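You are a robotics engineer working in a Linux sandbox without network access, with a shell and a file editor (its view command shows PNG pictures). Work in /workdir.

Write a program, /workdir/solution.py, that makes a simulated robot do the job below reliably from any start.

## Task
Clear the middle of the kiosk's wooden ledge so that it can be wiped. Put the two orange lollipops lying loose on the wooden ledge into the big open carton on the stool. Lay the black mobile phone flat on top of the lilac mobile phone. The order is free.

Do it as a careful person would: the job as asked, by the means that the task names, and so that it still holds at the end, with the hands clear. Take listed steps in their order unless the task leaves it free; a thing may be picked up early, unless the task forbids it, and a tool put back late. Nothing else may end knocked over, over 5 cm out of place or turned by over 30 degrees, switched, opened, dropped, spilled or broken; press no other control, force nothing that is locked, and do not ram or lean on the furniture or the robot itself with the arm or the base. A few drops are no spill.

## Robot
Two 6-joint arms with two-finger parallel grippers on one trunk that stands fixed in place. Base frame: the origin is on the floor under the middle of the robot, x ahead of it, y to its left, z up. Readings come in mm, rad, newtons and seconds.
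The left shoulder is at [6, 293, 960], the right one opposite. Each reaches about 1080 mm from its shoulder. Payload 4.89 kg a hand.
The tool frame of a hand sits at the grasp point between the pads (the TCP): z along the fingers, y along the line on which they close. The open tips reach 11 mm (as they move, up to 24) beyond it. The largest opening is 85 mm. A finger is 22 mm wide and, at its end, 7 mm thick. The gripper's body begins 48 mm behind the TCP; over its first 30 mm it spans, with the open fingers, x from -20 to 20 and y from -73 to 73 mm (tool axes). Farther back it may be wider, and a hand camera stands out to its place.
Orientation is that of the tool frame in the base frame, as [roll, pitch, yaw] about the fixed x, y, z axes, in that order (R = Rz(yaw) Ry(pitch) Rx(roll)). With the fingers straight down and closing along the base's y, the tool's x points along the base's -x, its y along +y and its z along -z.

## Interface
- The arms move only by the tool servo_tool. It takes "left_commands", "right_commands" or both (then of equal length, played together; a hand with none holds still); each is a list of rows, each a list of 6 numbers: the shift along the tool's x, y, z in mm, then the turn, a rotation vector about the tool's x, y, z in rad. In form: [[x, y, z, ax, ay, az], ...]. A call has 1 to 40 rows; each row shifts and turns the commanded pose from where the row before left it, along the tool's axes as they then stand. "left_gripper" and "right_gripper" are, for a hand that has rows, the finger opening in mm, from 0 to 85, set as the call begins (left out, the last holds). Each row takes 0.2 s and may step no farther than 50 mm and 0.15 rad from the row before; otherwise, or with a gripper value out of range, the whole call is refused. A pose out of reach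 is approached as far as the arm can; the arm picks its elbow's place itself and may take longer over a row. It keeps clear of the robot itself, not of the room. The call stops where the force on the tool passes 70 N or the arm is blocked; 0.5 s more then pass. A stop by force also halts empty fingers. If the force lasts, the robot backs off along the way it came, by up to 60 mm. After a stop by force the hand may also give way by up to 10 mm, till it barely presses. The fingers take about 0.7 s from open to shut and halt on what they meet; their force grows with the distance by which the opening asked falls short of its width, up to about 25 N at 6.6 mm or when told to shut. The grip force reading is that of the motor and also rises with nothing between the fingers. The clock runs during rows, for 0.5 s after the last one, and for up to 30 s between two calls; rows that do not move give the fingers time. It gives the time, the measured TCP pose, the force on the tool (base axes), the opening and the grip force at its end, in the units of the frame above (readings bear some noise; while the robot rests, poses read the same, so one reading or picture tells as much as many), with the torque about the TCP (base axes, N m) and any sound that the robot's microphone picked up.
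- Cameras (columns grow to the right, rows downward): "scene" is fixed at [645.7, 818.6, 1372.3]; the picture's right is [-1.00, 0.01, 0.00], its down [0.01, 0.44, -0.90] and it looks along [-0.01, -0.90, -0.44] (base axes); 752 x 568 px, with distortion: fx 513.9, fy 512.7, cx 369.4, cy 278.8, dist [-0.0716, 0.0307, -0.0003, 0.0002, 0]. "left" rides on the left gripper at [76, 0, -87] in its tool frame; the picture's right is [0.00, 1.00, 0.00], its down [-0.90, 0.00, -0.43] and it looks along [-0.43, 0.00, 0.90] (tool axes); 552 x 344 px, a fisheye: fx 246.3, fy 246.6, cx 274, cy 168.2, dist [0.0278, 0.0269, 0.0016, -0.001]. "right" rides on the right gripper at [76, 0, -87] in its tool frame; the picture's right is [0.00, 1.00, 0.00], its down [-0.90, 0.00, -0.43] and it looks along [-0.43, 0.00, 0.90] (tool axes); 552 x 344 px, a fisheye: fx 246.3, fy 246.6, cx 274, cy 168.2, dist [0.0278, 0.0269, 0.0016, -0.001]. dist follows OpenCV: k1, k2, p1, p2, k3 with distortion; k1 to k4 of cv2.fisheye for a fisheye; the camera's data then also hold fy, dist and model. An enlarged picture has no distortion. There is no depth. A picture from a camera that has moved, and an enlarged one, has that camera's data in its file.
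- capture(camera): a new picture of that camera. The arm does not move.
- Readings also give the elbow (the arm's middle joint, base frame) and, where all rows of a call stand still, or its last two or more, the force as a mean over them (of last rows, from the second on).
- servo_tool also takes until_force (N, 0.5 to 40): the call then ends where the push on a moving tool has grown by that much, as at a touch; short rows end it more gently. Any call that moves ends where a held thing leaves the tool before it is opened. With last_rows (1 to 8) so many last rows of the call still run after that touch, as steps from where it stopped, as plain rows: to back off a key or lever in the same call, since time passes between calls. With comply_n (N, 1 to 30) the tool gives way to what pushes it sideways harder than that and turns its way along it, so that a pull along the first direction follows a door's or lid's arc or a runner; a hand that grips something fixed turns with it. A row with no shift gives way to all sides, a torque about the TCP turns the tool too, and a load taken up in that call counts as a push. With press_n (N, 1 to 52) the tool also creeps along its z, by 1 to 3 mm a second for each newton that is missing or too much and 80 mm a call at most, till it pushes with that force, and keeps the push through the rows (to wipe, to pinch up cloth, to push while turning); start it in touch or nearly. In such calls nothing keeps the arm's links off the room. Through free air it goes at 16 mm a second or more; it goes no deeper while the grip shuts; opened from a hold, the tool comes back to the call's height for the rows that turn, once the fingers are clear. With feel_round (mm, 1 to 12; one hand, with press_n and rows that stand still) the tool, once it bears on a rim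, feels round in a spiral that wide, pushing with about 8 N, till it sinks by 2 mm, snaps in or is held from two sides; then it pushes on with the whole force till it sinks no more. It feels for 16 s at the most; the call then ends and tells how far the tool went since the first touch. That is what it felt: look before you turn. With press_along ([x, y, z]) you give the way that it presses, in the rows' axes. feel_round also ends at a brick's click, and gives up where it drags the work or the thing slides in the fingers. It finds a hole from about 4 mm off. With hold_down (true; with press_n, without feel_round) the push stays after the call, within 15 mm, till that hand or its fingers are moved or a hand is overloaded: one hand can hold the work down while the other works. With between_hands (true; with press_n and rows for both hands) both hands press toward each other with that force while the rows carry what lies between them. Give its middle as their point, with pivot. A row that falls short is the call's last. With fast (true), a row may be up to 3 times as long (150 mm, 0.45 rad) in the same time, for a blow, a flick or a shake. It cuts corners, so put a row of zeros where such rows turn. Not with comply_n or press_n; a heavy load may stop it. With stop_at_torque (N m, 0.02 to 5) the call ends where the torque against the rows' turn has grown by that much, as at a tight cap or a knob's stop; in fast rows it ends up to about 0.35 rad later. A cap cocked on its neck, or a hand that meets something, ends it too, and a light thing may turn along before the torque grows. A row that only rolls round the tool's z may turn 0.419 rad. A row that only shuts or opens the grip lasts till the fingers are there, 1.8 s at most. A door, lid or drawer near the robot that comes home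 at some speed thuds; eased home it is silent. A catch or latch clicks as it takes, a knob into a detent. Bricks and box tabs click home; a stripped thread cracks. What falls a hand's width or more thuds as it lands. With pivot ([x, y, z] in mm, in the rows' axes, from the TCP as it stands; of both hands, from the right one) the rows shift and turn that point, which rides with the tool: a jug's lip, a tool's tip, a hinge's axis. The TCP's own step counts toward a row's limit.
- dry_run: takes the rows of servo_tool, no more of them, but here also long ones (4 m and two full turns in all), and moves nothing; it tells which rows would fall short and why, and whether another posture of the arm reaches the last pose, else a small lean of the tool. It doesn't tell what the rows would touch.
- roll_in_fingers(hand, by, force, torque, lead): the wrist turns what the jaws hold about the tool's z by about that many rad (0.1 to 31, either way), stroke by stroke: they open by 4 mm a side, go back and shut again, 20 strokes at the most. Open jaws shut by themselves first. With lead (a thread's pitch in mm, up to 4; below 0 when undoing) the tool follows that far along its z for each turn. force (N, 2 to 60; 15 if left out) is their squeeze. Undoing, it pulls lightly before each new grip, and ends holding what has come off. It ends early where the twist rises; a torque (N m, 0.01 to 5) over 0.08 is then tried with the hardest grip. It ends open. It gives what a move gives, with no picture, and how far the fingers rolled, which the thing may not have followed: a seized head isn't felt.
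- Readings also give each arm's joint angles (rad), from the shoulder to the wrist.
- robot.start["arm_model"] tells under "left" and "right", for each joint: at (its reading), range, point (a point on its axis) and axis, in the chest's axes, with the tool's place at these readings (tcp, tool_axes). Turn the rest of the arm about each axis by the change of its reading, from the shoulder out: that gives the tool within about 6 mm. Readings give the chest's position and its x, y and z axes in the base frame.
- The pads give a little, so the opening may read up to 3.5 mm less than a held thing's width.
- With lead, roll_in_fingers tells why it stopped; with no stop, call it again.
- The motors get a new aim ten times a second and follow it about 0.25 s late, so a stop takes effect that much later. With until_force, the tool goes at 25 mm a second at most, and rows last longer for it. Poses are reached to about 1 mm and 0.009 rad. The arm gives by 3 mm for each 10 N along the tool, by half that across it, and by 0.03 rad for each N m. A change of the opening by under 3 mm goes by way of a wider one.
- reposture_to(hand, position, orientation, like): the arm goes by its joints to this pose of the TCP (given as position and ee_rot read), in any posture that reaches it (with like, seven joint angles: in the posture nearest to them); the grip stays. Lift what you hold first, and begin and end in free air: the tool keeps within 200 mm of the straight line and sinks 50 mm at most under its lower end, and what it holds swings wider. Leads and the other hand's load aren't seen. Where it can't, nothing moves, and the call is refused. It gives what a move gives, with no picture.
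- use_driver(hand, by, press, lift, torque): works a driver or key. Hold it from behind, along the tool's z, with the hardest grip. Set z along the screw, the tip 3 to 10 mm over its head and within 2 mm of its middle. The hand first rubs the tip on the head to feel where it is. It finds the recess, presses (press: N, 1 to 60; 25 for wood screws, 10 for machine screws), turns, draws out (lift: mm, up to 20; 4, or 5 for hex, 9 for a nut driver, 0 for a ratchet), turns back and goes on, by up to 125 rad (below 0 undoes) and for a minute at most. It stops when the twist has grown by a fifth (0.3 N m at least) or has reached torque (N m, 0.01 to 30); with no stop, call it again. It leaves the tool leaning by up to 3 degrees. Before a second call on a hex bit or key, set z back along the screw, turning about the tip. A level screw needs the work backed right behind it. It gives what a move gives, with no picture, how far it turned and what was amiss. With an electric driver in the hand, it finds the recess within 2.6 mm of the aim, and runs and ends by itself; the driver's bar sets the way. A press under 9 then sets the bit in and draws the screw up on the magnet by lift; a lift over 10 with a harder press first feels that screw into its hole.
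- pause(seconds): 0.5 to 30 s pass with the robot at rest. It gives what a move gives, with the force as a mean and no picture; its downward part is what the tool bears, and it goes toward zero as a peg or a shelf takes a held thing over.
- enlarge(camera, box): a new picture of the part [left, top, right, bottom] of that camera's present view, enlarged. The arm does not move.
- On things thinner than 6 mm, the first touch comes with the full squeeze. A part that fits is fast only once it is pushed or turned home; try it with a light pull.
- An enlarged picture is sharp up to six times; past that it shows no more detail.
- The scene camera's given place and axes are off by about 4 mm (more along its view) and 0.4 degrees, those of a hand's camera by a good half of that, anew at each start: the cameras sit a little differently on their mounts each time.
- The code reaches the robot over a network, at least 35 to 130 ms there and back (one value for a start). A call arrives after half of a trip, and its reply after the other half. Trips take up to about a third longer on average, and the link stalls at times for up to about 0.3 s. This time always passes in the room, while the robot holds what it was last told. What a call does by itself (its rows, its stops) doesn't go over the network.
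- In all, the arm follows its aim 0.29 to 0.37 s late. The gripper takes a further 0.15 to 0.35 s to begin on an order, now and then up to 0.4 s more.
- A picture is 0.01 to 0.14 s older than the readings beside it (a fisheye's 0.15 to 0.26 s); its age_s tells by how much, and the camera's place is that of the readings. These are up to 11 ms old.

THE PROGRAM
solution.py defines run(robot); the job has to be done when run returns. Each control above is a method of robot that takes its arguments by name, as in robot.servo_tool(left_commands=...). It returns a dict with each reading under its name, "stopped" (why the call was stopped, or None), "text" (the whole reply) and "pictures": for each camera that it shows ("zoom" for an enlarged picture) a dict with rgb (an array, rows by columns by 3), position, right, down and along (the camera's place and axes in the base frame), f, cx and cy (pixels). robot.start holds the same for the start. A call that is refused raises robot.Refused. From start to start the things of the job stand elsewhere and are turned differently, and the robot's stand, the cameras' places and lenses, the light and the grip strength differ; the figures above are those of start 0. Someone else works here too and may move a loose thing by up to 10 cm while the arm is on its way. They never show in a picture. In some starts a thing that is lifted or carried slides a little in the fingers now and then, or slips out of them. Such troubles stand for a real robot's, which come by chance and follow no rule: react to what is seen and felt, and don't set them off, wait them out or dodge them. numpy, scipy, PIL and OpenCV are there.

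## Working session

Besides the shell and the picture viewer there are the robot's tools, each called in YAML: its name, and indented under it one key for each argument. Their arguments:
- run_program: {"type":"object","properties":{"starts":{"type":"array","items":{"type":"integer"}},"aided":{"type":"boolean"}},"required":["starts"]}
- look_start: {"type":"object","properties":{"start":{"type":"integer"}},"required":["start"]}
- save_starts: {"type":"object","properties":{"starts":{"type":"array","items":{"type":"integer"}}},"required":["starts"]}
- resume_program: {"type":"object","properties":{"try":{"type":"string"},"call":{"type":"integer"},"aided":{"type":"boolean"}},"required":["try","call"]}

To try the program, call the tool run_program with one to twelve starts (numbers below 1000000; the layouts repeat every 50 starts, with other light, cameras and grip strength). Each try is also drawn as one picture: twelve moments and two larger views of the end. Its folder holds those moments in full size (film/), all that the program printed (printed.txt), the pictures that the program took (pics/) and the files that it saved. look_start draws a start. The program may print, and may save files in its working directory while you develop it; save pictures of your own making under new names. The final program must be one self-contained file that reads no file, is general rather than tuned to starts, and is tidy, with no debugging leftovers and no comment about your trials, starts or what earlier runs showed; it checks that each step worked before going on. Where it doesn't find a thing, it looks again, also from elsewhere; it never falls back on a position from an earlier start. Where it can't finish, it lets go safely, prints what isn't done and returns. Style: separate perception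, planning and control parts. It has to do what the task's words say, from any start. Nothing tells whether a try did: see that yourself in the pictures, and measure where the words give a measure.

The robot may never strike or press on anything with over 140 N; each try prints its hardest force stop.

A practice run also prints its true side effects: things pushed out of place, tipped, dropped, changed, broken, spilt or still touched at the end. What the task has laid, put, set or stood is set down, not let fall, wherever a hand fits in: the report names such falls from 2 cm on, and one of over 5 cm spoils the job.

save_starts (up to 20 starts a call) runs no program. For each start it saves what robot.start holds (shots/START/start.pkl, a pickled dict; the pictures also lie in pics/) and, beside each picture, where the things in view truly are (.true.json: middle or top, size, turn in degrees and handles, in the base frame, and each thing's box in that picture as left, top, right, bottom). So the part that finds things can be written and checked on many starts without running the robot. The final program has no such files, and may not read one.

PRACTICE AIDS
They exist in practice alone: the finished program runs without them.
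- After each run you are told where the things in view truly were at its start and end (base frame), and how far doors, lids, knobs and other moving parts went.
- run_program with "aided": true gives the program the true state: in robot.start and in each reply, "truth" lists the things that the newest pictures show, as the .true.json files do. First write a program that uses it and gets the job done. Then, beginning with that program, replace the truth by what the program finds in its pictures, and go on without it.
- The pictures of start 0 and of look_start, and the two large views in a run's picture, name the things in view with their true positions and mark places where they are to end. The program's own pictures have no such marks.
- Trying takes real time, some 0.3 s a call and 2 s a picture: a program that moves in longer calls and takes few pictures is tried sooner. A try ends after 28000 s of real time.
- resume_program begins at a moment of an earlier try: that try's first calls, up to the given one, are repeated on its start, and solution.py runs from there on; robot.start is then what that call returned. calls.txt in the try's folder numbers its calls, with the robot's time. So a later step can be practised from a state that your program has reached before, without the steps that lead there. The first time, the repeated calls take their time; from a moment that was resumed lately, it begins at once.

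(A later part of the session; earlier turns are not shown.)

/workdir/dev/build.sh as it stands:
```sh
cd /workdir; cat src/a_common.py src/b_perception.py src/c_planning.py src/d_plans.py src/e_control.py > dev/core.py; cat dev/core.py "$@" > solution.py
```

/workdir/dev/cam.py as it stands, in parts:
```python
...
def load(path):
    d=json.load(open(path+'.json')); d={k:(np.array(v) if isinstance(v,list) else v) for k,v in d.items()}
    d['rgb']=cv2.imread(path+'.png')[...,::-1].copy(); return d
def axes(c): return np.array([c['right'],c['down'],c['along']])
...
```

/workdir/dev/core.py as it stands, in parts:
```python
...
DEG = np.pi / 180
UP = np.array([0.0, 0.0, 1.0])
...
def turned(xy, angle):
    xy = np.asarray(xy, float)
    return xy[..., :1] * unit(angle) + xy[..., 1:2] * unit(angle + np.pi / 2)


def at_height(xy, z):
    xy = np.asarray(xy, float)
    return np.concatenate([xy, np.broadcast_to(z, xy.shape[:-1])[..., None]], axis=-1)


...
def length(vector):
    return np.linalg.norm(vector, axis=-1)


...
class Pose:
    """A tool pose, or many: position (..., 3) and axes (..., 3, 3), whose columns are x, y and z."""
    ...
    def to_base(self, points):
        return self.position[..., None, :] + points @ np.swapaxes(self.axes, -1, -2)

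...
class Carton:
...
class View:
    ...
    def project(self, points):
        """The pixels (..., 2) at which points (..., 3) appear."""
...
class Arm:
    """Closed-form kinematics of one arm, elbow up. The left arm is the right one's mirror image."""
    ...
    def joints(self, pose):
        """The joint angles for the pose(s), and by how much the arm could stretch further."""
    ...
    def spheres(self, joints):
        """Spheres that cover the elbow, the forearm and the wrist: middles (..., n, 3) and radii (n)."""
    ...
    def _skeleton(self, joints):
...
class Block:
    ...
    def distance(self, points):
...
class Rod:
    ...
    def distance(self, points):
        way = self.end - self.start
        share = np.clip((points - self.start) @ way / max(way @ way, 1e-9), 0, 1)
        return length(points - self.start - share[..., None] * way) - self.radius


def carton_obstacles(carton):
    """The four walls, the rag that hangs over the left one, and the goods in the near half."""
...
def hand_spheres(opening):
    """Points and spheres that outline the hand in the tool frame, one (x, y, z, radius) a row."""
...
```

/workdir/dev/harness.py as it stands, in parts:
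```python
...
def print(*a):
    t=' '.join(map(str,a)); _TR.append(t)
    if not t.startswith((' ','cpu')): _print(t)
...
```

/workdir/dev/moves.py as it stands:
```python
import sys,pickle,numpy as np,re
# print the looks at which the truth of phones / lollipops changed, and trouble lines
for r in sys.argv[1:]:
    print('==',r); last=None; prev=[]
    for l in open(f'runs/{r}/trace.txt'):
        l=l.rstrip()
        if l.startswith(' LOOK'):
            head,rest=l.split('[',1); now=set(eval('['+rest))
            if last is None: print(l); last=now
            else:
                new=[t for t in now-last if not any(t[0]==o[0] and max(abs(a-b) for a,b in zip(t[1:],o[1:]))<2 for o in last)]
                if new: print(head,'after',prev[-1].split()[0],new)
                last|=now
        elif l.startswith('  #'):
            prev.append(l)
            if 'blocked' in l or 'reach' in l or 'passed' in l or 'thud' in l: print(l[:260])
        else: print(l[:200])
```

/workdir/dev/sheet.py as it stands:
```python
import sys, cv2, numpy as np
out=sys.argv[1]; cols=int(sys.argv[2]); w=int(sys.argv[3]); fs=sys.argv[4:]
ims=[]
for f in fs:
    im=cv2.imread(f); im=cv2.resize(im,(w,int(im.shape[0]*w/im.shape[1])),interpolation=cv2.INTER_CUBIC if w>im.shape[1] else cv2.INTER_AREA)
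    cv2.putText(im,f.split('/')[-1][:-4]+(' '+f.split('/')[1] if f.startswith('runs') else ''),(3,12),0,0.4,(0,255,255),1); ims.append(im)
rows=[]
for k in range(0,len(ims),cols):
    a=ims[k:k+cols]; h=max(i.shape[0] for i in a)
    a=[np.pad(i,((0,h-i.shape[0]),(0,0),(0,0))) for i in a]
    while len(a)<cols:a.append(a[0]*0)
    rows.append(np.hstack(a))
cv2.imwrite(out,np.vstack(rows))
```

```bash
cd /workdir; python3 dev/moves.py 007_start{1,2,3,5,6,7,9,12,14}
```

```text
== 007_start1
 LOOK 0 view_from<locate_furniture [('lol', 984, 191, 939, -15, 8), ('lol', 965, 148, 939, -30, 8), ('mob', 1036, -33, 934, 6, 0), ('mob', 995, -195, 934, -90, 0)]
 LOOK 4 lay_lollipop<lollipop_step  after #20 [('lol', 813, -30, 694, -168, 8), ('lol', 713, 78, 1042, 45, 25)]
 LOOK 5 lay_lollipop<lollipop_step  after #26 [('lol', 716, 75, 694, 49, 46)]
 LOOK 8 lay_lollipop<lollipop_step  after #43 [('lol', 749, -7, 1040, -30, 18)]
 LOOK 9 lay_lollipop<lollipop_step  after #49 [('lol', 751, -3, 694, -32, 8)]
 LOOK 13 hover_over<slide_phone  after #68 [('mob', 995, -53, 934, -15, 0)]
 LOOK 15 hover_over<slide_phone  after #80 [('mob', 989, 11, 934, -30, 0)]
 LOOK 17 lay_phone<phone_step  after #91 [('mob', 989, 12, 958, -30, 0)]
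 LOOK 18 lay_phone<phone_step  after #94 [('mob', 997, -184, 959, -89, 0)]
 LOOK 19 view_from<survey  after #101 [('mob', 995, -183, 943, -90, 0)]
cpu 4.19204789
== 007_start2
 LOOK 0 view_from<locate_furniture [('lol', 934, 141, 939, -15, 8), ('lol', 915, 97, 939, -30, 8), ('mob', 910, -66, 934, -166, 0), ('mob', 945, -245, 934, -90, 0)]
 LOOK 4 lay_lollipop<lollipop_step  after #20 [('lol', 763, -80, 694, -168, 8), ('lol', 672, -21, 1045, 30, 12)]
 LOOK 5 lay_lollipop<lollipop_step  after #26 [('lol', 670, -21, 694, 28, 8)]
 LOOK 8 lay_lollipop<lollipop_step  after #44 [('lol', 665, 43, 1037, 8, 29)]
 LOOK 9 lay_lollipop<lollipop_step  after #50 [('lol', 664, 48, 694, 5, 35), ('lol', 764, -77, 694, -168, 8), ('lol', 671, -19, 694, 29, 8)]
 LOOK 13 hover_over<slide_phone  after #69 [('mob', 930, -44, 934, 169, 0)]
 LOOK 15 lay_phone<phone_step  after #80 [('mob', 930, -43, 957, 169, 0)]
 LOOK 16 lay_phone<phone_step  after #83 [('mob', 945, -246, 959, 86, 0)]
 LOOK 17 view_from<survey  after #90 [('mob', 946, -245, 943, 86, 0)]
cpu 2.872472652
== 007_start3
 LOOK 0 view_from<locate_furniture [('lol', 934, 191, 939, -15, 8), ('lol', 915, 147, 939, -30, 8), ('mob', 932, -5, 934, 26, 0), ('mob', 945, -195, 934, -90, 0)]
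 LOOK 4 lay_lollipop<lollipop_step  after #20 [('lol', 763, -30, 694, -168, 8), ('lol', 672, 16, 1042, -31, 18)]
 LOOK 5 lay_lollipop<lollipop_step  after #26 [('lol', 673, 18, 694, -33, 8)]
 LOOK 8 lay_lollipop<lollipop_step  after #43 [('lol', 642, 101, 1042, 6, 25)]
 LOOK 9 lay_lollipop<lollipop_step  after #49 [('lol', 673, 21, 694, -33, 8), ('lol', 641, 110, 694, 14, 8), ('lol', 763, -27, 694, -168, 8)]
 LOOK 13 hover_over<slide_phone  after #71 [('mob', 958, -64, 934, 56, 0)]
 LOOK 15 lay_phone<phone_step  after #82 [('mob', 955, -65, 958, 57, 0)]
 LOOK 16 lay_phone<phone_step  after #85 [('mob', 944, -187, 958, 88, 0)]
 LOOK 17 view_from<survey  after #92 [('mob', 946, -188, 943, 88, 0)]
cpu 3.767178242
== 007_start5
 LOOK 0 view_from<locate_furniture [('lol', 884, 141, 939, -15, 8), ('lol', 865, 97, 939, -30, 8), ('mob', 918, -103, 934, 175, 0), ('mob', 895, -245, 934, -90, 0)]
 LOOK 4 lay_lollipop<lollipop_step  after #20 [('lol', 599, -29, 1041, -50, 18)]
 LOOK 5 lay_lollipop<lollipop_step  after #26 [('lol', 603, -28, 694, -52, 8), ('lol', 713, -80, 694, -168, 8)]
 LOOK 8 lay_lollipop<lollipop_step  after #43 [('lol', 632, 47, 1042, 8, 24)]
 LOOK 9 lay_lollipop<lollipop_step  after #49 [('lol', 630, 52, 694, 11, 8)]
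Trying again: a finger came down on something
 LOOK 13 view_from<survey  after #68 [('mob', 877, -62, 934, 175, 0)]
 LOOK 15 lay_phone<phone_step  after #79 [('mob', 876, -62, 958, 175, 0)]
 LOOK 16 lay_phone<phone_step  after #82 [('mob', 894, -245, 959, 90, 0)]
 LOOK 17 view_from<survey  after #89 [('mob', 894, -245, 943, 90, 0)]
cpu 2.642746621
== 007_start6
 LOOK 0 view_from<locate_furniture [('lol', 984, 141, 939, -15, 8), ('lol', 965, 98, 939, -30, 8), ('mob', 993, -88, 934, -179, 0), ('mob', 995, -245, 934, -90, 0)]
 LOOK 4 lay_lollipop<lollipop_step  after #20 [('lol', 689, 39, 1042, 65, 26), ('lol', 813, -80, 694, -168, 8)]
 LOOK 5 lay_lollipop<lollipop_step  after #26 [('lol', 691, 37, 694, 69, 46)]
Trying again: the hand does not fit into the carton
Trying again: the hand does not fit into the carton
Trying again: the hand does not fit into the carton
Trying again: the hand does not fit into the carton
Trying again: the hand does not fit into the carton
Trying again: the hand does not fit into the carton
Trying again: the hand does not fit into the carton
 LOOK 22 hover_over<slide_phone  after #156 [('mob', 1012, -26, 934, 178, 0)]
 LOOK 24 hover_over<slide_phone  after #167 [('mob', 987, -87, 934, 147, 0)]
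 LOOK 26 lay_phone<phone_step  after #178 [('mob', 987, -86, 958, 147, 0)]
 LOOK 27 lay_phone<phone_step  after #181 [('mob', 994, -246, 962, 86, 0)]
 LOOK 28 view_from<survey  after #188 [('mob', 995, -244, 943, 86, 0)]
cpu 6.816978492
== 007_start7
 LOOK 0 view_from<locate_furniture [('lol', 934, 191, 939, -15, 8), ('lol', 915, 148, 939, -30, 8), ('mob', 963, -43, 934, -159, 0), ('mob', 945, -195, 934, -90, 0)]
 LOOK 4 lay_lollipop<lollipop_step  after #20 [('lol', 672, 15, 1041, -30, 18), ('lol', 763, -30, 694, -168, 8)]
 LOOK 5 lay_lollipop<lollipop_step  after #26 [('lol', 673, 17, 694, -34, 8)]
 LOOK 8 lay_lollipop<lollipop_step  after #43 [('lol', 640, 100, 1044, 6, 25)]
 LOOK 9 lay_lollipop<lollipop_step  after #49 [('lol', 641, 112, 694, 15, 8), ('lol', 763, -25, 694, -168, 8), ('lol', 673, 21, 694, -34, 8)]
 LOOK 13 hover_over<slide_phone  after #68 [('mob', 956, 3, 934, -109, 0)]
 LOOK 15 lay_phone<phone_step  after #79 [('mob', 956, 4, 958, -109, 0)]
 LOOK 16 lay_phone<phone_step  after #82 [('mob', 945, -190, 962, -92, 0)]
 LOOK 17 view_from<survey  after #89 [('mob', 946, -187, 943, -92, 0)]
cpu 3.225982049
== 007_start9
 LOOK 0 view_from<locate_furniture [('lol', 984, 191, 939, -15, 8), ('lol', 965, 148, 939, -30, 8), ('mob', 1022, 30, 934, 88, 0), ('mob', 989, -127, 934, -139, 0)]
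 LOOK 4 lay_lollipop<lollipop_step  after #20 [('lol', 813, -30, 694, -168, 8), ('lol', 713, 78, 1042, 45, 25)]
 LOOK 5 lay_lollipop<lollipop_step  after #26 [('lol', 716, 76, 694, 49, 46)]
 LOOK 8 lay_lollipop<lollipop_step  after #43 [('lol', 750, -9, 1042, -30, 19)]
 LOOK 9 lay_lollipop<lollipop_step  after #49 [('lol', 752, -5, 694, -32, 8)]
  #66 t126.4 right rows8 {'until_force': 4.0} [1019.7, 20.3, 970.9] w 65.2 gf 0.1 F [0.4, 0, -0.3] row 8 (right hand): the arm was blocked (upper arm on somet []
Trying again: the fingertips did not come down on the phone
  #78 t150.3 right rows8 {'until_force': 4.0} [1020.1, 20.2, 973.3] w 65.3 gf 0.0 F [0.8, -0.5, 0.9] row 8 (right hand): the arm was blocked (upper arm on somet []
Trying again: the fingertips did not come down on the phone
  #90 t173.9 right rows7 {'until_force': 4.0} [1019.9, 20.9, 976.6] w 65.3 gf 0.0 F [-0.3, -0.8, 1.0] row 7 (right hand): the arm was blocked (upper arm on somet []
Trying again: the fingertips did not come down on the phone
Trying again: the fingertips did not come down on the phone
 LOOK 19 view_from<survey  after #106 [('lol', 719, 78, 694, 48, 46)]
 LOOK 21 hover_over<slide_phone  after #118 [('mob', 1004, 31, 934, 95, 0)]
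  #137 t253.4 right rows4 {} [994.3, 28.9, 975.2] w 85.3 gf 0.1 F [0.7, 0.4, -0.2] row 4 (right hand): the arm was blocked (upper arm on somet []
Trying again: the right hand was stopped in row 4 (right hand): the arm was blocked (upper arm on something outside); the commanded pose is now the measured one
  #146 t264.4 right rows4 {} [993.8, 28.7, 980.1] w 85.3 gf 0.0 F [0.7, 0.4, -0.3] row 4 (right hand): the arm was blocked (upper arm on somet []
Trying again: the right hand was stopped in row 4 (right hand): the arm was blocked (upper arm on something outside); the commanded pose is now the measured one
  #155 t275.5 right rows3 {} [994.3, 29.3, 974.9] w 85.3 gf 0.1 F [0, 1.2, 0.0] row 3 (right hand): the arm was blocked (upper arm on somet []
Trying again: the right hand was stopped in row 3 (right hand): the arm was blocked (upper arm on something outside); the commanded pose is now the measured one
  #164 t286.6 right rows4 {} [994.2, 29.2, 978.0] w 85.3 gf 0.1 F [-0.3, -0.6, -0.8] row 4 (right hand): the arm was blocked (upper arm on somet []
Trying again: the right hand was stopped in row 4 (right hand): the arm was blocked (upper arm on something outside); the commanded pose is now the measured one
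cpu 5.086673741
== 007_start12
 LOOK 0 view_from<locate_furniture [('lol', 984, 141, 939, -15, 8), ('lol', 965, 97, 939, -30, 8), ('mob', 994, -72, 934, -149, 0), ('mob', 995, -245, 934, -90, 0)]
 LOOK 4 lay_lollipop<lollipop_step  after #20 [('lol', 813, -80, 694, -168, 8), ('lol', 689, 38, 1037, 66, 28)]
 LOOK 5 lay_lollipop<lollipop_step  after #26 [('lol', 694, 36, 694, 69, 46)]
Trying again: the hand does not fit into the carton
Trying again: the hand does not fit into the carton
Trying again: the hand does not fit into the carton
 LOOK 12 view_from<survey  after #79 [('lol', 966, 99, 939, -26, 8)]
 LOOK 14 lay_lollipop<lollipop_step  after #91 [('lol', 723, -14, 1039, 35, 7)]
 LOOK 15 lay_lollipop<lollipop_step  after #97 [('lol', 721, -12, 694, 36, 8)]
 LOOK 18 hover_over<confirm_phone  after #110 [('mob', 984, -21, 934, -149, 0)]
 LOOK 20 hover_over<slide_phone  after #123 [('mob', 994, -128, 934, -111, 0)]
 LOOK 22 lay_phone<phone_step  after #135 [('mob', 992, -128, 960, -111, 0)]
 LOOK 23 lay_phone<phone_step  after #138 [('mob', 996, -244, 959, -97, 0)]
 LOOK 24 view_from<survey  after #145 [('mob', 996, -246, 943, -97, 0)]
cpu 5.633882912
== 007_start14
 LOOK 0 view_from<locate_furniture [('lol', 984, 191, 939, -15, 8), ('lol', 965, 147, 939, -30, 8), ('mob', 1028, 59, 934, 90, 0), ('mob', 987, -171, 934, -93, 0)]
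 LOOK 4 lay_lollipop<lollipop_step  after #20 [('lol', 813, -30, 694, -168, 8), ('lol', 714, 80, 1039, 46, 28)]
 LOOK 5 lay_lollipop<lollipop_step  after #26 [('lol', 715, 76, 694, 48, 46)]
 LOOK 8 lay_lollipop<lollipop_step  after #43 [('lol', 745, 5, 1043, -30, 19)]
 LOOK 9 lay_lollipop<lollipop_step  after #49 [('lol', 747, 10, 694, -32, 8)]
  #66 t120.3 right rows9 {'until_force': 4.0} [1014.6, 33.8, 975.4] w 44.9 gf 0.2 F [-0.3, -0.8, -1.1] row 8 (right hand): the arm was blocked (upper arm on somet []
Trying again: the fingertips did not come down on the phone
 LOOK 13 view_from<survey  after #70 [('lol', 718, 80, 694, 47, 46), ('lol', 749, 13, 694, -33, 8)]
Trying again: the fingertips did not come down on the phone
 LOOK 17 hover_over<slide_phone  after #94 [('mob', 1018, -57, 934, 103, 0)]
 LOOK 19 lay_phone<phone_step  after #105 [('mob', 1017, -57, 956, 103, 0)]
 LOOK 20 lay_phone<phone_step  after #108 [('mob', 988, -171, 957, 87, 0)]
 LOOK 21 view_from<survey  after #115 [('mob', 987, -171, 943, 87, 0)]
cpu 4.086346694
```

```bash
cd /workdir; sh dev/build.sh dev/harness.py dev/stubs.py; sed -n '/LOOK 8/,/LOOK 10/p' runs/007_start7/trace.txt | cut -c1-200; cat > dev/t7.py <<'E'
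import sys,pickle,json
exec(open('dev/core.py').read())
for r,i,o in (('007_start2',8,(0,0)),('007_start3',8,(0,50)),('007_start7',8,(0,50)),('007_start5',8,(-50,0)),('007_start1',8,(50,50)),('007_start1',4,(50,50)),('007_start6',4,(50,0)),('007_start2',4,(0,0)),('007_start14',8,(50,50))):
    s=int(r.split('start')[1]); st=pickle.load(open(f'shots/{s}/start.pkl','rb')); A=Arm('left',st)
    e=pickle.load(open(f'runs/{r}/log.pkl','rb'))[i]
    p=Pose(e['position']-348*UP,e['axes']); c=Carton(np.array([546.,20])+o,10*DEG)
    q=A.joints(p)[0]; m,rad=A.spheres(q); h=hand_spheres(30); m=np.concatenate([m,p.to_base(h[:,:3])]); rad=np.concatenate([rad,h[:,3]])
    print(r,p.position.round(),p.axes[:,2].round(2),np.degrees(q).round(), [x.round()*A.mirror for x in A._skeleton(q)[:3]])
    for k,ob in enumerate(carton_obstacles(c)):
        d=ob.distance(m)-rad+7; j=d.argmin()
        if d[j]<40: print('   wall',k,'sphere',j,m[j].round(),rad[j],round(d[j],1),'carton frame',turned(m[j,:2]-c.centre,-c.yaw).round())
print(vars(A))
for r,i,z in (('007_start9',12,970.9),('007_start14',12,975.4)):
    s=int(r.split('start')[1]); st=pickle.load(open(f'shots/{s}/start.pkl','rb')); A=Arm('right',st)
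    e=pickle.load(open(f'runs/{r}/log.pkl','rb'))[i]
    pos={9:(1019.7,20.3,970.9),14:(1014.6,33.8,975.4)}[s]
    p=Pose(np.array(pos),e['axes']); q=A.joints(p)[0]; el,wr,ce,ac,of=A._skeleton(q); c=Carton(np.array([596.,70]),10*DEG)
    pts=(np.linspace(A.base,el,60)+138*ac)*A.mirror
    print(r,np.degrees(q).round(),p.axes[:,2].round(2),A.base,el.round())
    for k,ob in enumerate(carton_obstacles(c)):
        d=ob.distance(pts)+7; j=d.argmin(); print(k,j,pts[j].round(),d[j].round(1))
E
python3 dev/t7.py
```

```text
 LOOK 8 lay_lollipop<lollipop_step [('lol', 640, 100, 1044, 6, 25), ('lol', 673, 17, 694, -34, 8), ('mob', 963, -43, 934, -159, 0), ('mob', 945, -195, 934, -90, 0), ('lol', 763, -30, 694, -168, 8)]
  #46 t83.9 left rows11 {} [607.5, 94.2, 725.9] w 29.2 gf 40.4 F [0.4, -0.8, 0.1]  []
  #47 t85.9 left rows16 {'until_force': 4.0} [608.1, 93.1, 715.9] w 29.2 gf 40.3 F [0.1, 0.8, 0.9] row 7 (left hand): the force on the tool changed by as much []
  #48 t87.2 left rows1 {'left_gripper': 46.0} [608, 92.9, 715.4] w 46.2 gf 0.1 F [-0.3, 0.2, 2.3]  []
  #49 t88.8 left rows4 {} [607.9, 91.1, 757.9] w 46.2 gf 0.1 F [0.8, -0.6, -0.3]  []
 LOOK 9 lay_lollipop<lollipop_step [('lol', 641, 112, 694, 15, 8), ('lol', 673, 21, 694, -34, 8), ('mob', 963, -43, 934, -159, 0), ('mob', 945, -195, 934, -90, 0), ('lol', 763, -25, 694, -168, 8)]
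  #52 t92.8 left rows10 {} [609.4, 91.9, 1056.8] w 46.2 gf 0.1 F [0.2, 0.7, 0.3]  []
  #53 t95.6 left rows10 {} [879.2, 117, 1069.3] w 46.2 gf 0.1 F [-0.1, 0.4, 0.3]  []
  #54 t97.2 left rows1 {'left_gripper': 85.0} [879.1, 117, 1069.5] w 85.4 gf 0.1 F [0.2, -0.2, 0.8]  []
 LOOK 10 view_from<survey [('lol', 641, 112, 694, 15, 8), ('lol', 673, 21, 694, -34, 8), ('mob', 963, -43, 934, -159, 0), ('mob', 945, -195, 934, -90, 0)]
007_start2 [629.  34. 707.] [ 0.05  0.4  -0.92] [  30.   53.   80.  123.  112. -162.] [array([ 354.,  247., 1214.]), array([600., 102., 946.]), array([617., -63., 929.])]
   wall 2 sphere 9 [ 520.  141. 1028.] 41.0 10.0 carton frame [ -4. 123.]
   wall 3 sphere 253 [616. -70. 945.] 40.0 17.9 carton frame [  53. -101.]
   wall 4 sphere 36 [600. 144. 931.] 16.0 11.1 carton frame [ 75. 112.]
   wall 5 sphere 51 [564. -16. 813.] 0.0 21.8 carton frame [ 12. -39.]
007_start3 [607.  92. 708.] [-0.02  0.4  -0.92] [  26.   49.   88.  125.  110. -120.] [array([ 347.,  277., 1239.]), array([585., 159., 951.]), array([613.,  -4., 930.])]
   wall 2 sphere 10 [ 527.  180. 1017.] 41.0 12.7 carton frame [  0. 112.]
   wall 3 sphere 253 [613. -12. 946.] 40.0 27.0 carton frame [ 52. -92.]
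   wall 4 sphere 14 [591. 171. 951.] 41.0 10.8 carton frame [61. 91.]
   wall 5 sphere 46 [553.  31. 814.] 0.0 10.3 carton frame [  0. -40.]
007_start7 [606.  93. 709.] [-0.03  0.4  -0.91] [  26.   49.   88.  124.  110. -120.] [array([ 346.,  278., 1240.]), array([586., 159., 953.]), array([613.,  -4., 931.])]
   wall 2 sphere 10 [ 527.  180. 1019.] 41.0 13.4 carton frame [  1. 112.]
   wall 3 sphere 253 [614. -12. 947.] 40.0 26.8 carton frame [ 53. -92.]
   wall 4 sphere 14 [591. 171. 953.] 41.0 10.6 carton frame [62. 91.]
   wall 5 sphere 46 [553.  31. 815.] 0.0 10.1 carton frame [  0. -40.]
007_start5 [598.  39. 707.] [-0.02  0.4  -0.92] [  31.   52.   83.  120.  110. -116.] [array([ 346.,  250., 1224.]), array([588., 106., 952.]), array([603., -59., 928.])]
   wall 2 sphere 10 [ 529.  133. 1015.] 41.0 16.9 carton frame [ 52. 106.]
   wall 3 sphere 253 [604. -66. 945.] 40.0 15.6 carton frame [  91. -103.]
   wall 4 sphere 38 [586. 149. 958.] 16.0 5.1 carton frame [111. 112.]
007_start1 [715.   9. 709.] [ 0.25  0.15 -0.96] [ 27.  56.  78. 144. 104.  -8.] [array([ 375.,  262., 1197.]), array([626., 136., 924.]), array([654., -28., 940.])]
   wall 2 sphere 8 [ 526.  178. 1029.] 41.0 13.7 carton frame [-50. 119.]
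   wall 3 sphere 253 [650. -31. 957.] 40.0 10.7 carton frame [  35. -108.]
   wall 4 sphere 14 [632. 148. 924.] 41.0 35.4 carton frame [49. 70.]
   wall 5 sphere 243 [603.  36. 789.] 0.0 11.1 carton frame [  1. -34.]
007_start1 [686.  48. 718.] [ 0.14  0.27 -0.95] [ 26.  53.  80. 134. 108. -85.] [array([ 365.,  272., 1216.]), array([622., 147., 948.]), array([653., -18., 948.])]
   wall 2 sphere 9 [ 540.  179. 1030.] 41.0 16.0 carton frame [-37. 117.]
   wall 3 sphere 253 [650. -22. 965.] 40.0 18.5 carton frame [  38. -101.]
   wall 4 sphere 14 [627. 158. 948.] 41.0 28.2 carton frame [46. 82.]
   wall 5 sphere 92 [614.  41. 781.] 0.0 22.5 carton frame [ 13. -32.]
007_start6 [673.   2. 718.] [ 0.04  0.28 -0.96] [ 29.  56.  71. 121. 105. -61.] [array([ 368.,  250., 1198.]), array([641.,  99., 960.]), array([663., -66., 950.])]
   wall 2 sphere 9 [ 554.  140. 1034.] 41.0 12.6 carton frame [-21. 125.]
   wall 3 sphere 253 [663. -71. 967.] 40.0 17.8 carton frame [  50. -101.]
   wall 4 sphere 14 [647. 111. 960.] 41.0 17.7 carton frame [66. 81.]
   wall 5 sphere 92 [607. -27. 782.] 0.0 12.9 carton frame [  3. -49.]
007_start2 [671. -24. 712.] [ 0.06  0.18 -0.98] [ 29.  56.  72. 126. 100.  58.] [array([ 368.,  248., 1198.]), array([636.,  99., 954.]), array([658., -67., 950.])]
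   wall 2 sphere 9 [ 550.  139. 1029.] 41.0 15.7 carton frame [ 24. 116.]
   wall 3 sphere 253 [657. -70. 968.] 40.0 10.9 carton frame [  93. -108.]
   wall 4 sphere 38 [631. 142. 955.] 16.0 11.4 carton frame [105. 106.]
   wall 5 sphere 245 [574. -75. 800.] 0.0 21.0 carton frame [ 11. -98.]
007_start14 [712.  20. 711.] [ 0.27  0.18 -0.95] [ 27.  55.  80. 145. 106.  -8.] [array([ 372.,  263., 1202.]), array([619., 140., 923.]), array([647., -24., 940.])]
   wall 2 sphere 9 [ 540.  172. 1009.] 41.0 10.9 carton frame [-38. 110.]
   wall 3 sphere 253 [642. -27. 957.] 40.0 15.3 carton frame [  28. -104.]
   wall 4 sphere 14 [624. 152. 923.] 41.0 35.5 carton frame [42. 75.]
   wall 5 sphere 243 [599.  45. 790.] 0.0 8.2 carton frame [ -2. -25.]
{'name': 'left', 'mirror': array([ 1., -1.,  1.]), 'base': array([  60. , -419.9,  959.9]), 'upper_arm': np.float64(425.0111682576288), 'forearm': np.float64(391.96864647106867), 'side_offset': np.float64(134.03247000000002), 'wrist_offset': np.float64(99.98804999999999), 'hand_length': np.float64(242.03878267908928), 'roll_limit': 3.028150061220085}
007_start9 [ 13.  75.  15. 134.  71. -19.] [ 0.57  0.46 -0.68] [  60.  -419.9  959.9] [ 461. -327. 1067.]
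0 59 [ 429. -192. 1067.] 477.0
1 49 [ 362. -208. 1049.] 89.2
2 59 [ 429. -192. 1067.] 395.7
3 49 [ 362. -208. 1049.] 84.8
4 59 [ 429. -192. 1067.] 476.6
5 43 [ 321. -218. 1038.] 232.9
007_start14 [ 12.  76.  16. 138.  63. -24.] [ 0.53  0.58 -0.62] [  60.  -420.1  959.9] [ 463. -334. 1066.]
0 59 [ 434. -199. 1066.] 474.9
1 48 [ 359. -215. 1046.] 92.8
2 50 [ 372. -212. 1050.] 402.1
3 48 [ 359. -215. 1046.] 88.2
4 59 [ 434. -199. 1066.] 480.1
5 42 [ 318. -224. 1035.] 233.0
```

```bash
cd /workdir; cat > solution.py <<'E'
def run(robot):
    for c in ("scene","left","right"): r=robot.capture(camera=c)
    robot.enlarge(camera="scene",box=[280,150,620,406])
    print({k:v for k,v in robot.start.items() if k.endswith(('position','rot','elbow','angles'))})
E
```

```text
(no output)
```

resume_program:
  try: "007_start9"
  call: 66

```text
start 9: the program ran to its end; ended at 127 s after 4 calls; force stops 0; side effects: none; picture: runs/010_start9/film.png
truly, at the start (base frame, mm): lollipop middle [984.0, 191.0, 939.0], turned -15.0 degrees; big carton top [684.0, 86.0, 684.0], turned -80.0 degrees; lollipop middle [965.0, 148.0, 939.0], turned -30.0 degrees; mobile phone middle [1022.0, 30.0, 934.0], turned 88.0 degrees; mobile phone middle [989.0, -127.0, 934.0], turned -139.0 degrees
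truly, at the end (base frame, mm): lollipop middle [716.0, 77.0, 694.0], turned 49.0 degrees; lollipop middle [753.0, -4.0, 694.0], turned -32.0 degrees; mobile phone middle [1022.0, 30.0, 934.0], turned 88.0 degrees; mobile phone middle [989.0, -127.0, 934.0], turned -139.0 degrees; brown chocolate tray middle [1136.0, 18.0, 857.0], turned -90.0 degrees; chocolate tablet middle [1143.0, 113.0, 875.0], turned 0.0 degrees; alfajor pack middle [1128.0, -106.0, 875.0], turned -90.0 degrees; chocolate tablet middle [1143.0, 134.0, 875.0], turned 0.0 degrees; chocolate tablet middle [1143.0, 155.0, 875.0], turned 0.0 degrees; navy chocolate tray middle [1143.0, 155.0, 860.0], turned -90.0 degrees; alfajor pack middle [1172.0, -106.0, 875.0], turned -90.0 degrees; chocolate tablet middle [1143.0, 176.0, 875.0], turned 0.0 degrees; yellow alfajor tray middle [1150.0, -144.0, 895.0], turned -180.0 degrees; chocolate tablet middle [1143.0, 197.0, 875.0], turned 0.0 degrees; white gum tray middle [1235.0, 47.0, 892.0], turned 0.0 degrees; alfajor pack middle [1128.0, -184.0, 875.0], turned -90.0 degrees
truly, parts that move: brass door key turns from -35 (shut) to 100 (open) degrees: -0 at the start, -0 to -0 on the way, -0 at the end; steel door key turns from -35 (shut) to 100 (open) degrees: 0 at the start, 0 to 0 on the way, 0 at the end
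{'left_position': [490.1, 391.9, 1264.2], 'left_ee_rot': [-3.136, 0.002, 0.593], 'left_joint angles': [-0.248, -0.141, 0.0, 1.386, 1.239, 1.574, -2.796], 'left_elbow': [1.2, 398.6, 1378.3], 'right_position': [1019.9, 20.5, 971.0], 'right_ee_rot': [3.141, 0.829, -2.463], 'right_joint angles': [0.229, 1.311, 0.0, 0.274, 2.36, 1.243, -0.316], 'right_elbow': [454.8, -321.2, 1072.8], 'chest position': [-0.0, 0.1, 959.9]}
```

resume_program:
  try: "007_start7"
  call: 47

```text
start 7: the program ran to its end; ended at 87 s after 4 calls; force stops 0; side effects: lolly ledge is still touched; big carton is still touched; picture: runs/011_start7/film.png
truly, at the start (base frame, mm): lollipop middle [934.0, 191.0, 939.0], turned -15.0 degrees; big carton top [634.0, 86.0, 684.0], turned -80.0 degrees; lollipop middle [915.0, 148.0, 939.0], turned -30.0 degrees; mobile phone middle [963.0, -43.0, 934.0], turned -159.0 degrees; mobile phone middle [945.0, -195.0, 934.0], turned -90.0 degrees
truly, at the end (base frame, mm): lollipop middle [642.0, 100.0, 703.0], turned 6.0 degrees; big carton top [634.0, 88.0, 685.0], turned -80.0 degrees; lollipop middle [674.0, 19.0, 695.0], turned -34.0 degrees; mobile phone middle [963.0, -43.0, 934.0], turned -159.0 degrees; mobile phone middle [945.0, -195.0, 934.0], turned -90.0 degrees; big carton middle [542.0, 96.0, 836.0], turned -80.0 degrees; crumpled paper middle [477.0, -2.0, 731.0], its own corners [[370.0, 34.0, 689.0], [445.0, -99.0, 690.0], [572.0, -45.0, 687.0], [536.0, 87.0, 686.0]], 73% lying open; plastic stool middle [556.0, 37.0, 340.0], turned -80.0 degrees; beige rag middle [701.0, 282.0, 922.0], its own corners [[625.0, 317.0, 806.0], [614.0, 236.0, 904.0], [773.0, 252.0, 879.0], [789.0, 302.0,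 844.0]], 24% lying open; chocolate tablet middle [916.0, 92.0, 618.0], turned 0.0 degrees; chocolate tablet middle [916.0, 112.0, 618.0], turned 0.0 degrees; chocolate tablet middle [916.0, 131.0, 618.0], turned 0.0 degrees; biscuit packet middle [916.0, 38.0, 618.0], turned 0.0 degrees; chocolate tablet middle [916.0, 150.0, 618.0], turned 0.0 degrees; biscuit packet middle [916.0, 19.0, 618.0], turned 0.0 degrees; chocolate tablet middle [916.0, 169.0, 618.0], turned 0.0 degrees
truly, parts that move: brass door key turns from -35 (shut) to 100 (open) degrees: -0 at the start, -0 to -0 on the way, -0 at the end; steel door key turns from -35 (shut) to 100 (open) degrees: 0 at the start, 0 to 0 on the way, 0 at the end
{'left_position': [608.1, 93.2, 715.9], 'left_ee_rot': [-2.767, -0.193, 0.506], 'left_joint angles': [0.463, 0.843, 0.0, 1.539, 2.166, 1.934, -2.096], 'left_elbow': [340.1, 271.7, 1244.5], 'right_position': [489.2, -392.3, 1261.6], 'right_ee_rot': [-3.141, 0.002, 2.576], 'right_joint angles': [-0.251, -0.15, 0.0, 1.401, 1.251, 1.573, 0.314], 'right_elbow': [-0.7, -396.1, 1380.6], 'chest position': [0.1, -0.1, 960.0]}
```

```bash
cd /workdir; ls runs/010_start9/pics runs/011_start7/pics; python3 dev/sheet.py dev/a.jpg 2 752 runs/010_start9/pics/*1_scene.png runs/010_start9/pics/*2_left.png runs/011_start7/pics/*1_scene.png runs/011_start7/pics/*3_right.png
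```

```text
runs/010_start9/pics:
086_scene.json
086_scene.png
087_left.json
087_left.png
088_right.json
088_right.png
089_zoom.json
089_zoom.png

runs/011_start7/pics:
061_scene.json
061_scene.png
062_left.json
062_left.png
063_right.json
063_right.png
064_zoom.json
064_zoom.png[ WARN:0@0.007] global loadsave.cpp:275 findDecoder imread_('runs/010_start9/pics/*1_scene.png'): can't open/read file: check file path/integrity
Traceback (most recent call last):
  File "/workdir/dev/sheet.py", line 5, in <module>
    im=cv2.imread(f); im=cv2.resize(im,(w,int(im.shape[0]*w/im.shape[1])),interpolation=cv2.INTER_CUBIC if w>im.shape[1] else cv2.INTER_AREA)
                                              ^^^^^^^^
AttributeError: 'NoneType' object has no attribute 'shape'
```

View /workdir/dev/a.jpg

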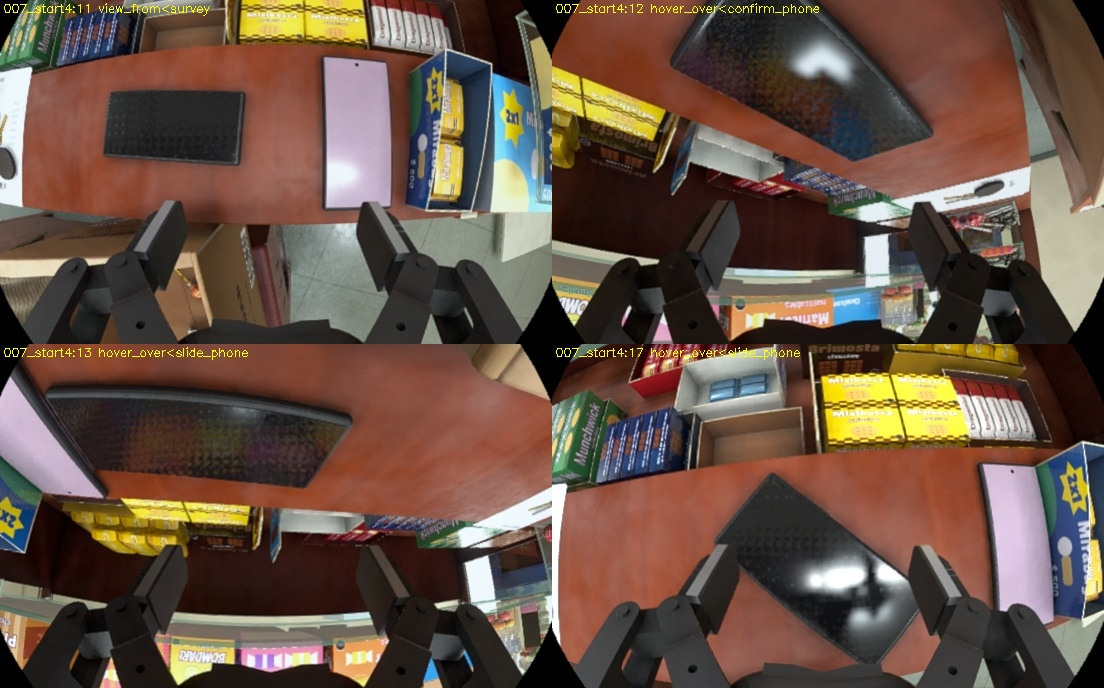

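```bash
cd /workdir; python3 dev/sheet.py dev/a.jpg 2 752 runs/010_start9/pics/*_scene.png runs/010_start9/pics/*_left.png runs/011_start7/pics/*_scene.png runs/011_start7/pics/*_right.png
```

```text
(no output)
```

View /workdir/dev/a.jpg

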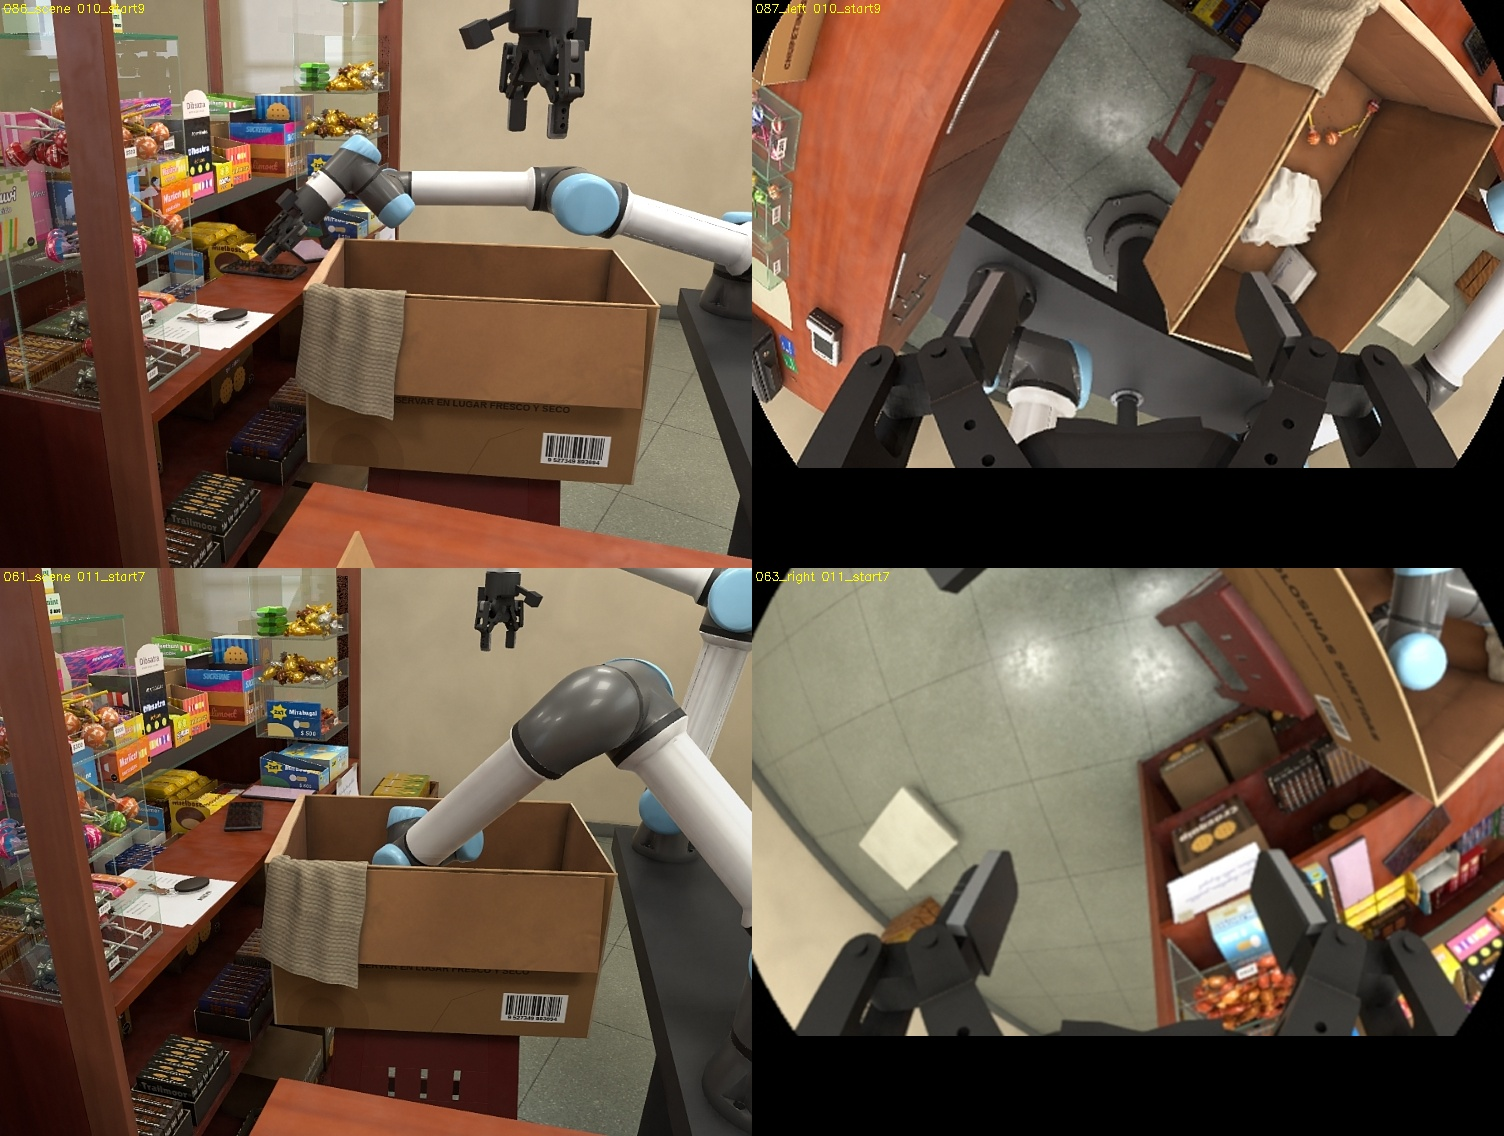

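```bash
cd /workdir; cat > dev/t8.py <<'E'
import sys,pickle,glob; sys.path.insert(0,'dev'); import cam
exec(open('dev/core.py').read())
ims=[]
for r,i,o in (('007_start7',0,(0,50)),('007_start9',0,(50,50)),('007_start5',0,(-50,0))):
    e=pickle.load(open(f'runs/{r}/log.pkl','rb'))[i]; c=dict(e['picture']); c['position']=np.array(c['position']); c['rgb']=np.asarray(c['rgb']).astype(np.uint8)
    print(c['position'])
    u,v=np.meshgrid(np.arange(330,-330,-1.),np.arange(230,-230,-1.),indexing='ij')
    P=at_height(np.array([546.,20])+o+turned(np.stack([u,v],-1),10*DEG),992.)
    m=cam.project(c,P).astype(np.float32); im=cv2.remap(c['rgb'],m,None,cv2.INTER_CUBIC)[...,::-1].copy()
    for a in range(-270,271,30):
        for b in (-165,165): cv2.circle(im,(230-b,330-a),1,(0,255,0))
    for b in range(-165,166,30):
        for a in (-270,270): cv2.circle(im,(230-b,330-a),1,(0,255,0))
    ims.append(im)
cv2.imwrite('dev/a.jpg',np.hstack(ims))
E
python3 dev/t8.py; for s in 1 2 3 5 6 7 9 12 14; do echo $s; grep "left rows.*until_force" runs/007_start$s/trace.txt | awk '$9+0<800' | cut -c1-100; done
```

```text
[ 659.8   50.4 1320.3]
[ 660.5   50.3 1321.5]
[ 661.1   49.5 1320.6]
1
  #24 t43.0 left rows17 {'until_force': 4.0} [686.4, 47.3, 719.1] w 29.7 gf 27.1 F [0.3, -0.1, 1.2] 
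  #47 t83.5 left rows17 {'until_force': 4.0} [716.4, 9.4, 713.9] w 28.4 gf 26.5 F [0.1, 0.1, 2.0] ro
2
  #24 t44.4 left rows17 {'until_force': 4.0} [669.8, -25.4, 711.1] w 4.1 gf 37.9 F [0.3, -1, 0.8] ro
  #48 t92.8 left rows17 {'until_force': 4.0} [628.2, 33.8, 714.2] w 27.5 gf 42.5 F [0.3, 0.6, 1.0] r
3
  #24 t45.0 left rows16 {'until_force': 4.0} [668.6, 12.6, 711.6] w 4.3 gf 26.3 F [0.7, 0.3, 0.4] ro
  #47 t84.0 left rows17 {'until_force': 4.0} [607.3, 91.4, 715.9] w 29.2 gf 31.0 F [0.1, -0.1, 0.6] 
5
  #24 t45.8 left rows16 {'until_force': 4.0} [596.3, -31.1, 709.9] w 4.0 gf 21.5 F [-0.5, 0, 0.6] ro
  #47 t87.4 left rows17 {'until_force': 4.0} [599.7, 37.1, 715.0] w 29.0 gf 25.2 F [-0.3, 0, 2.9] ro
6
  #24 t41.9 left rows17 {'until_force': 4.0} [673.5, 1.2, 719.2] w 29.6 gf 24.7 F [0, 0.9, 0.6] row 
7
  #24 t46.1 left rows17 {'until_force': 4.0} [667.7, 13.7, 712.3] w 3.6 gf 34.8 F [0.7, -0.3, 1.1] r
  #47 t85.9 left rows16 {'until_force': 4.0} [608.1, 93.1, 715.9] w 29.2 gf 40.3 F [0.1, 0.8, 0.9] r
9
  #24 t43.0 left rows17 {'until_force': 4.0} [686.7, 48.6, 719.1] w 29.2 gf 26.0 F [0.6, 0, 1.2] row
  #47 t84.8 left rows16 {'until_force': 4.0} [716.7, 9, 713.7] w 28.8 gf 25.7 F [-0.2, -0.4, 0.6] ro
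12
  #24 t42.5 left rows17 {'until_force': 4.0} [675.9, 1, 719.6] w 29.3 gf 28.3 F [0.5, 0.1, 0.9] row 
  #95 t163.6 left rows16 {'until_force': 4.0} [690.5, -35.2, 711.9] w 29.6 gf 29.0 F [0.8, 0.6, 0.7]
14
  #24 t41.5 left rows17 {'until_force': 4.0} [686, 48.4, 720.3] w 28.8 gf 26.9 F [0.1, -1.1, 0.7] ro
  #47 t80.8 left rows17 {'until_force': 4.0} [712.4, 21.6, 714.0] w 28.6 gf 26.6 F [-0.6, 0.9, 1.5] 
```

View /workdir/dev/a.jpg

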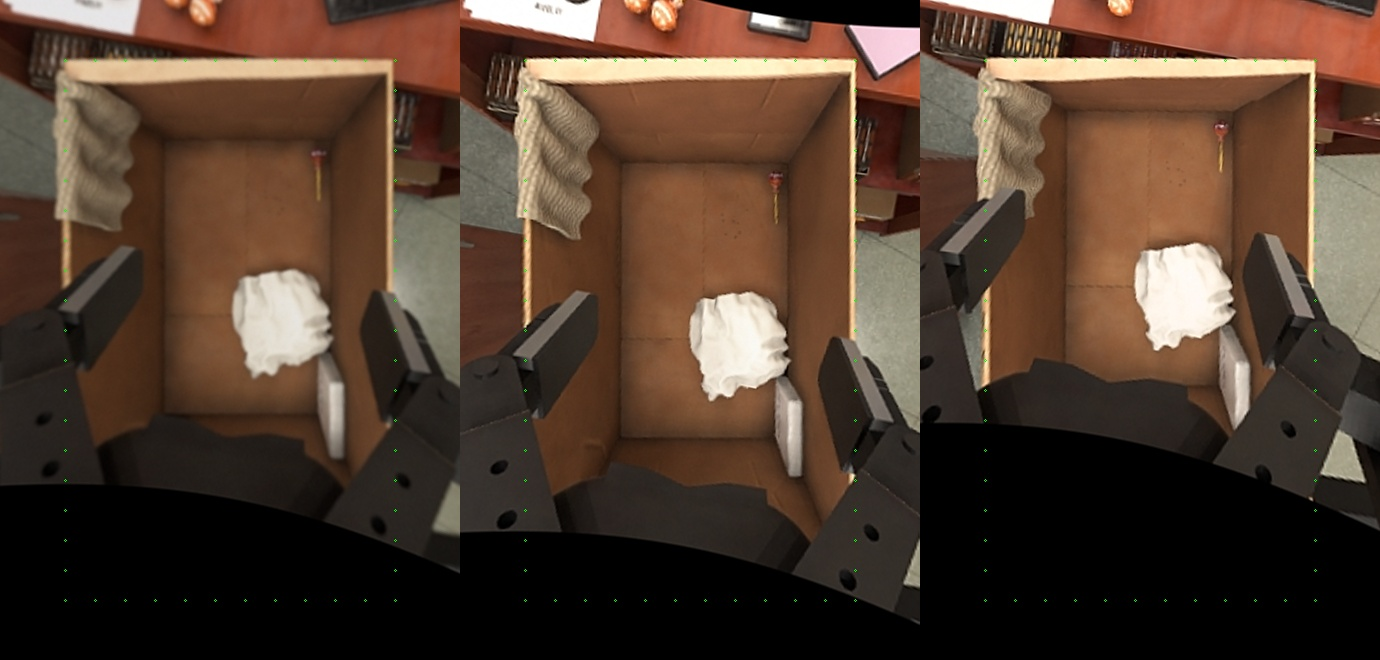

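```bash
cd /workdir; cat > dev/t7.py <<'E'
import sys,pickle,json,re
exec(open('dev/core.py').read())
off={1:(50,50),2:(0,0),3:(0,50),5:(-50,0),6:(50,0),7:(0,50),9:(50,50),12:(50,0),14:(50,50)}
for s,o in off.items():
    st=pickle.load(open(f'shots/{s}/start.pkl','rb')); A=Arm('left',st); L=pickle.load(open(f'runs/007_start{s}/log.pkl','rb'))
    for l in open(f'runs/007_start{s}/trace.txt'):
        m=re.match(r"  #(\d+) .*left rows.*until_force.*?\} (\[.*?\])",l)
        if not m or eval(m[2])[2]>800: continue
        e=[e for e in L if e['call']<int(m[1])][-1]
        p=Pose(np.array(eval(m[2])),e['axes']); c=Carton(np.array([546.,20])+o,10*DEG); W=carton_obstacles(c)
        q=A.joints(p)[0]; el,wr,ce,ac,of=A._skeleton(q); d=(wr-el)/length(wr-el); n=np.cross(ac,d)
        sh=np.linspace(0,1,60)[:,None]; out=[]
        for a,b,r in ((-36,25,15),(-42,30,10),(7,0,41),(-20,10,30)):
            pts=(wr+a*ac+b*n)*(1-sh)+(el+7*ac)*sh; rad=r*(1-sh[:,0])+58*sh[:,0]
            dd=W[2].distance(pts*A.mirror)-rad+7; out.append((dd.min().round(1),sh[dd.argmin(),0].round(2)))
        print(s,m[1],n.round(2),[tuple(map(float,x)) for x in out], 'wrist',turned((wr*A.mirror)[:2]-c.centre,-c.yaw).round(),wr[2].round())
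E
python3 dev/t7.py
```

```text
1 24 [-0.61 -0.3  -0.73] [(-4.4, 0.25), (-6.5, 0.25), (11.3, 0.29), (0.7, 0.25)] wrist [39. 70.] 949.0
1 47 [-0.62 -0.31 -0.72] [(-5.9, 0.32), (-7.8, 0.32), (8.4, 0.36), (-1.3, 0.32)] wrist [42. 60.] 929.0
2 24 [-0.54 -0.31 -0.78] [(-3.4, 0.27), (-5.3, 0.27), (10.5, 0.32), (1.4, 0.29)] wrist [101.  61.] 953.0
2 48 [-0.58 -0.34 -0.74] [(-7.5, 0.24), (-9.5, 0.24), (7.5, 0.27), (-2.3, 0.24)] wrist [67. 72.] 953.0
3 24 [-0.66 -0.35 -0.66] [(-2.4, 0.31), (-4.3, 0.31), (12.5, 0.32), (2.4, 0.31)] wrist [49. 62.] 927.0
3 47 [-0.65 -0.32 -0.69] [(-4.5, 0.2), (-6.6, 0.2), (12.6, 0.22), (0.9, 0.2)] wrist [54. 80.] 959.0
5 24 [-0.63 -0.43 -0.65] [(-4.6, 0.27), (-6.5, 0.27), (9.8, 0.29), (0.2, 0.27)] wrist [54. 65.] 935.0
5 47 [-0.59 -0.35 -0.73] [(1.0, 0.22), (-1.0, 0.22), (16.2, 0.25), (6.2, 0.24)] wrist [107.  67.] 960.0
6 24 [-0.53 -0.29 -0.8 ] [(-6.5, 0.24), (-8.5, 0.24), (7.9, 0.29), (-1.5, 0.25)] wrist [58. 70.] 962.0
7 24 [-0.66 -0.35 -0.66] [(-2.7, 0.29), (-4.6, 0.29), (12.3, 0.32), (2.2, 0.31)] wrist [49. 63.] 929.0
7 47 [-0.65 -0.32 -0.69] [(-4.8, 0.2), (-6.9, 0.2), (12.3, 0.22), (0.6, 0.2)] wrist [56. 80.] 959.0
9 24 [-0.62 -0.3  -0.73] [(-6.2, 0.25), (-8.2, 0.25), (9.6, 0.27), (-1.1, 0.25)] wrist [38. 73.] 949.0
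9 47 [-0.62 -0.31 -0.72] [(-5.2, 0.32), (-7.1, 0.32), (8.9, 0.36), (-0.6, 0.32)] wrist [42. 59.] 929.0
12 24 [-0.53 -0.29 -0.8 ] [(-6.4, 0.24), (-8.4, 0.24), (7.9, 0.29), (-1.5, 0.25)] wrist [60. 70.] 962.0
12 95 [-0.53 -0.3  -0.79] [(-8.0, 0.31), (-9.8, 0.29), (5.2, 0.34), (-3.5, 0.31)] wrist [56. 60.] 947.0
14 24 [-0.61 -0.3  -0.73] [(-4.8, 0.25), (-6.8, 0.25), (11.0, 0.27), (0.3, 0.25)] wrist [38. 72.] 950.0
14 47 [-0.63 -0.32 -0.7 ] [(-10.1, 0.31), (-12.0, 0.31), (4.3, 0.34), (-5.5, 0.32)] wrist [35. 66.] 926.0
```

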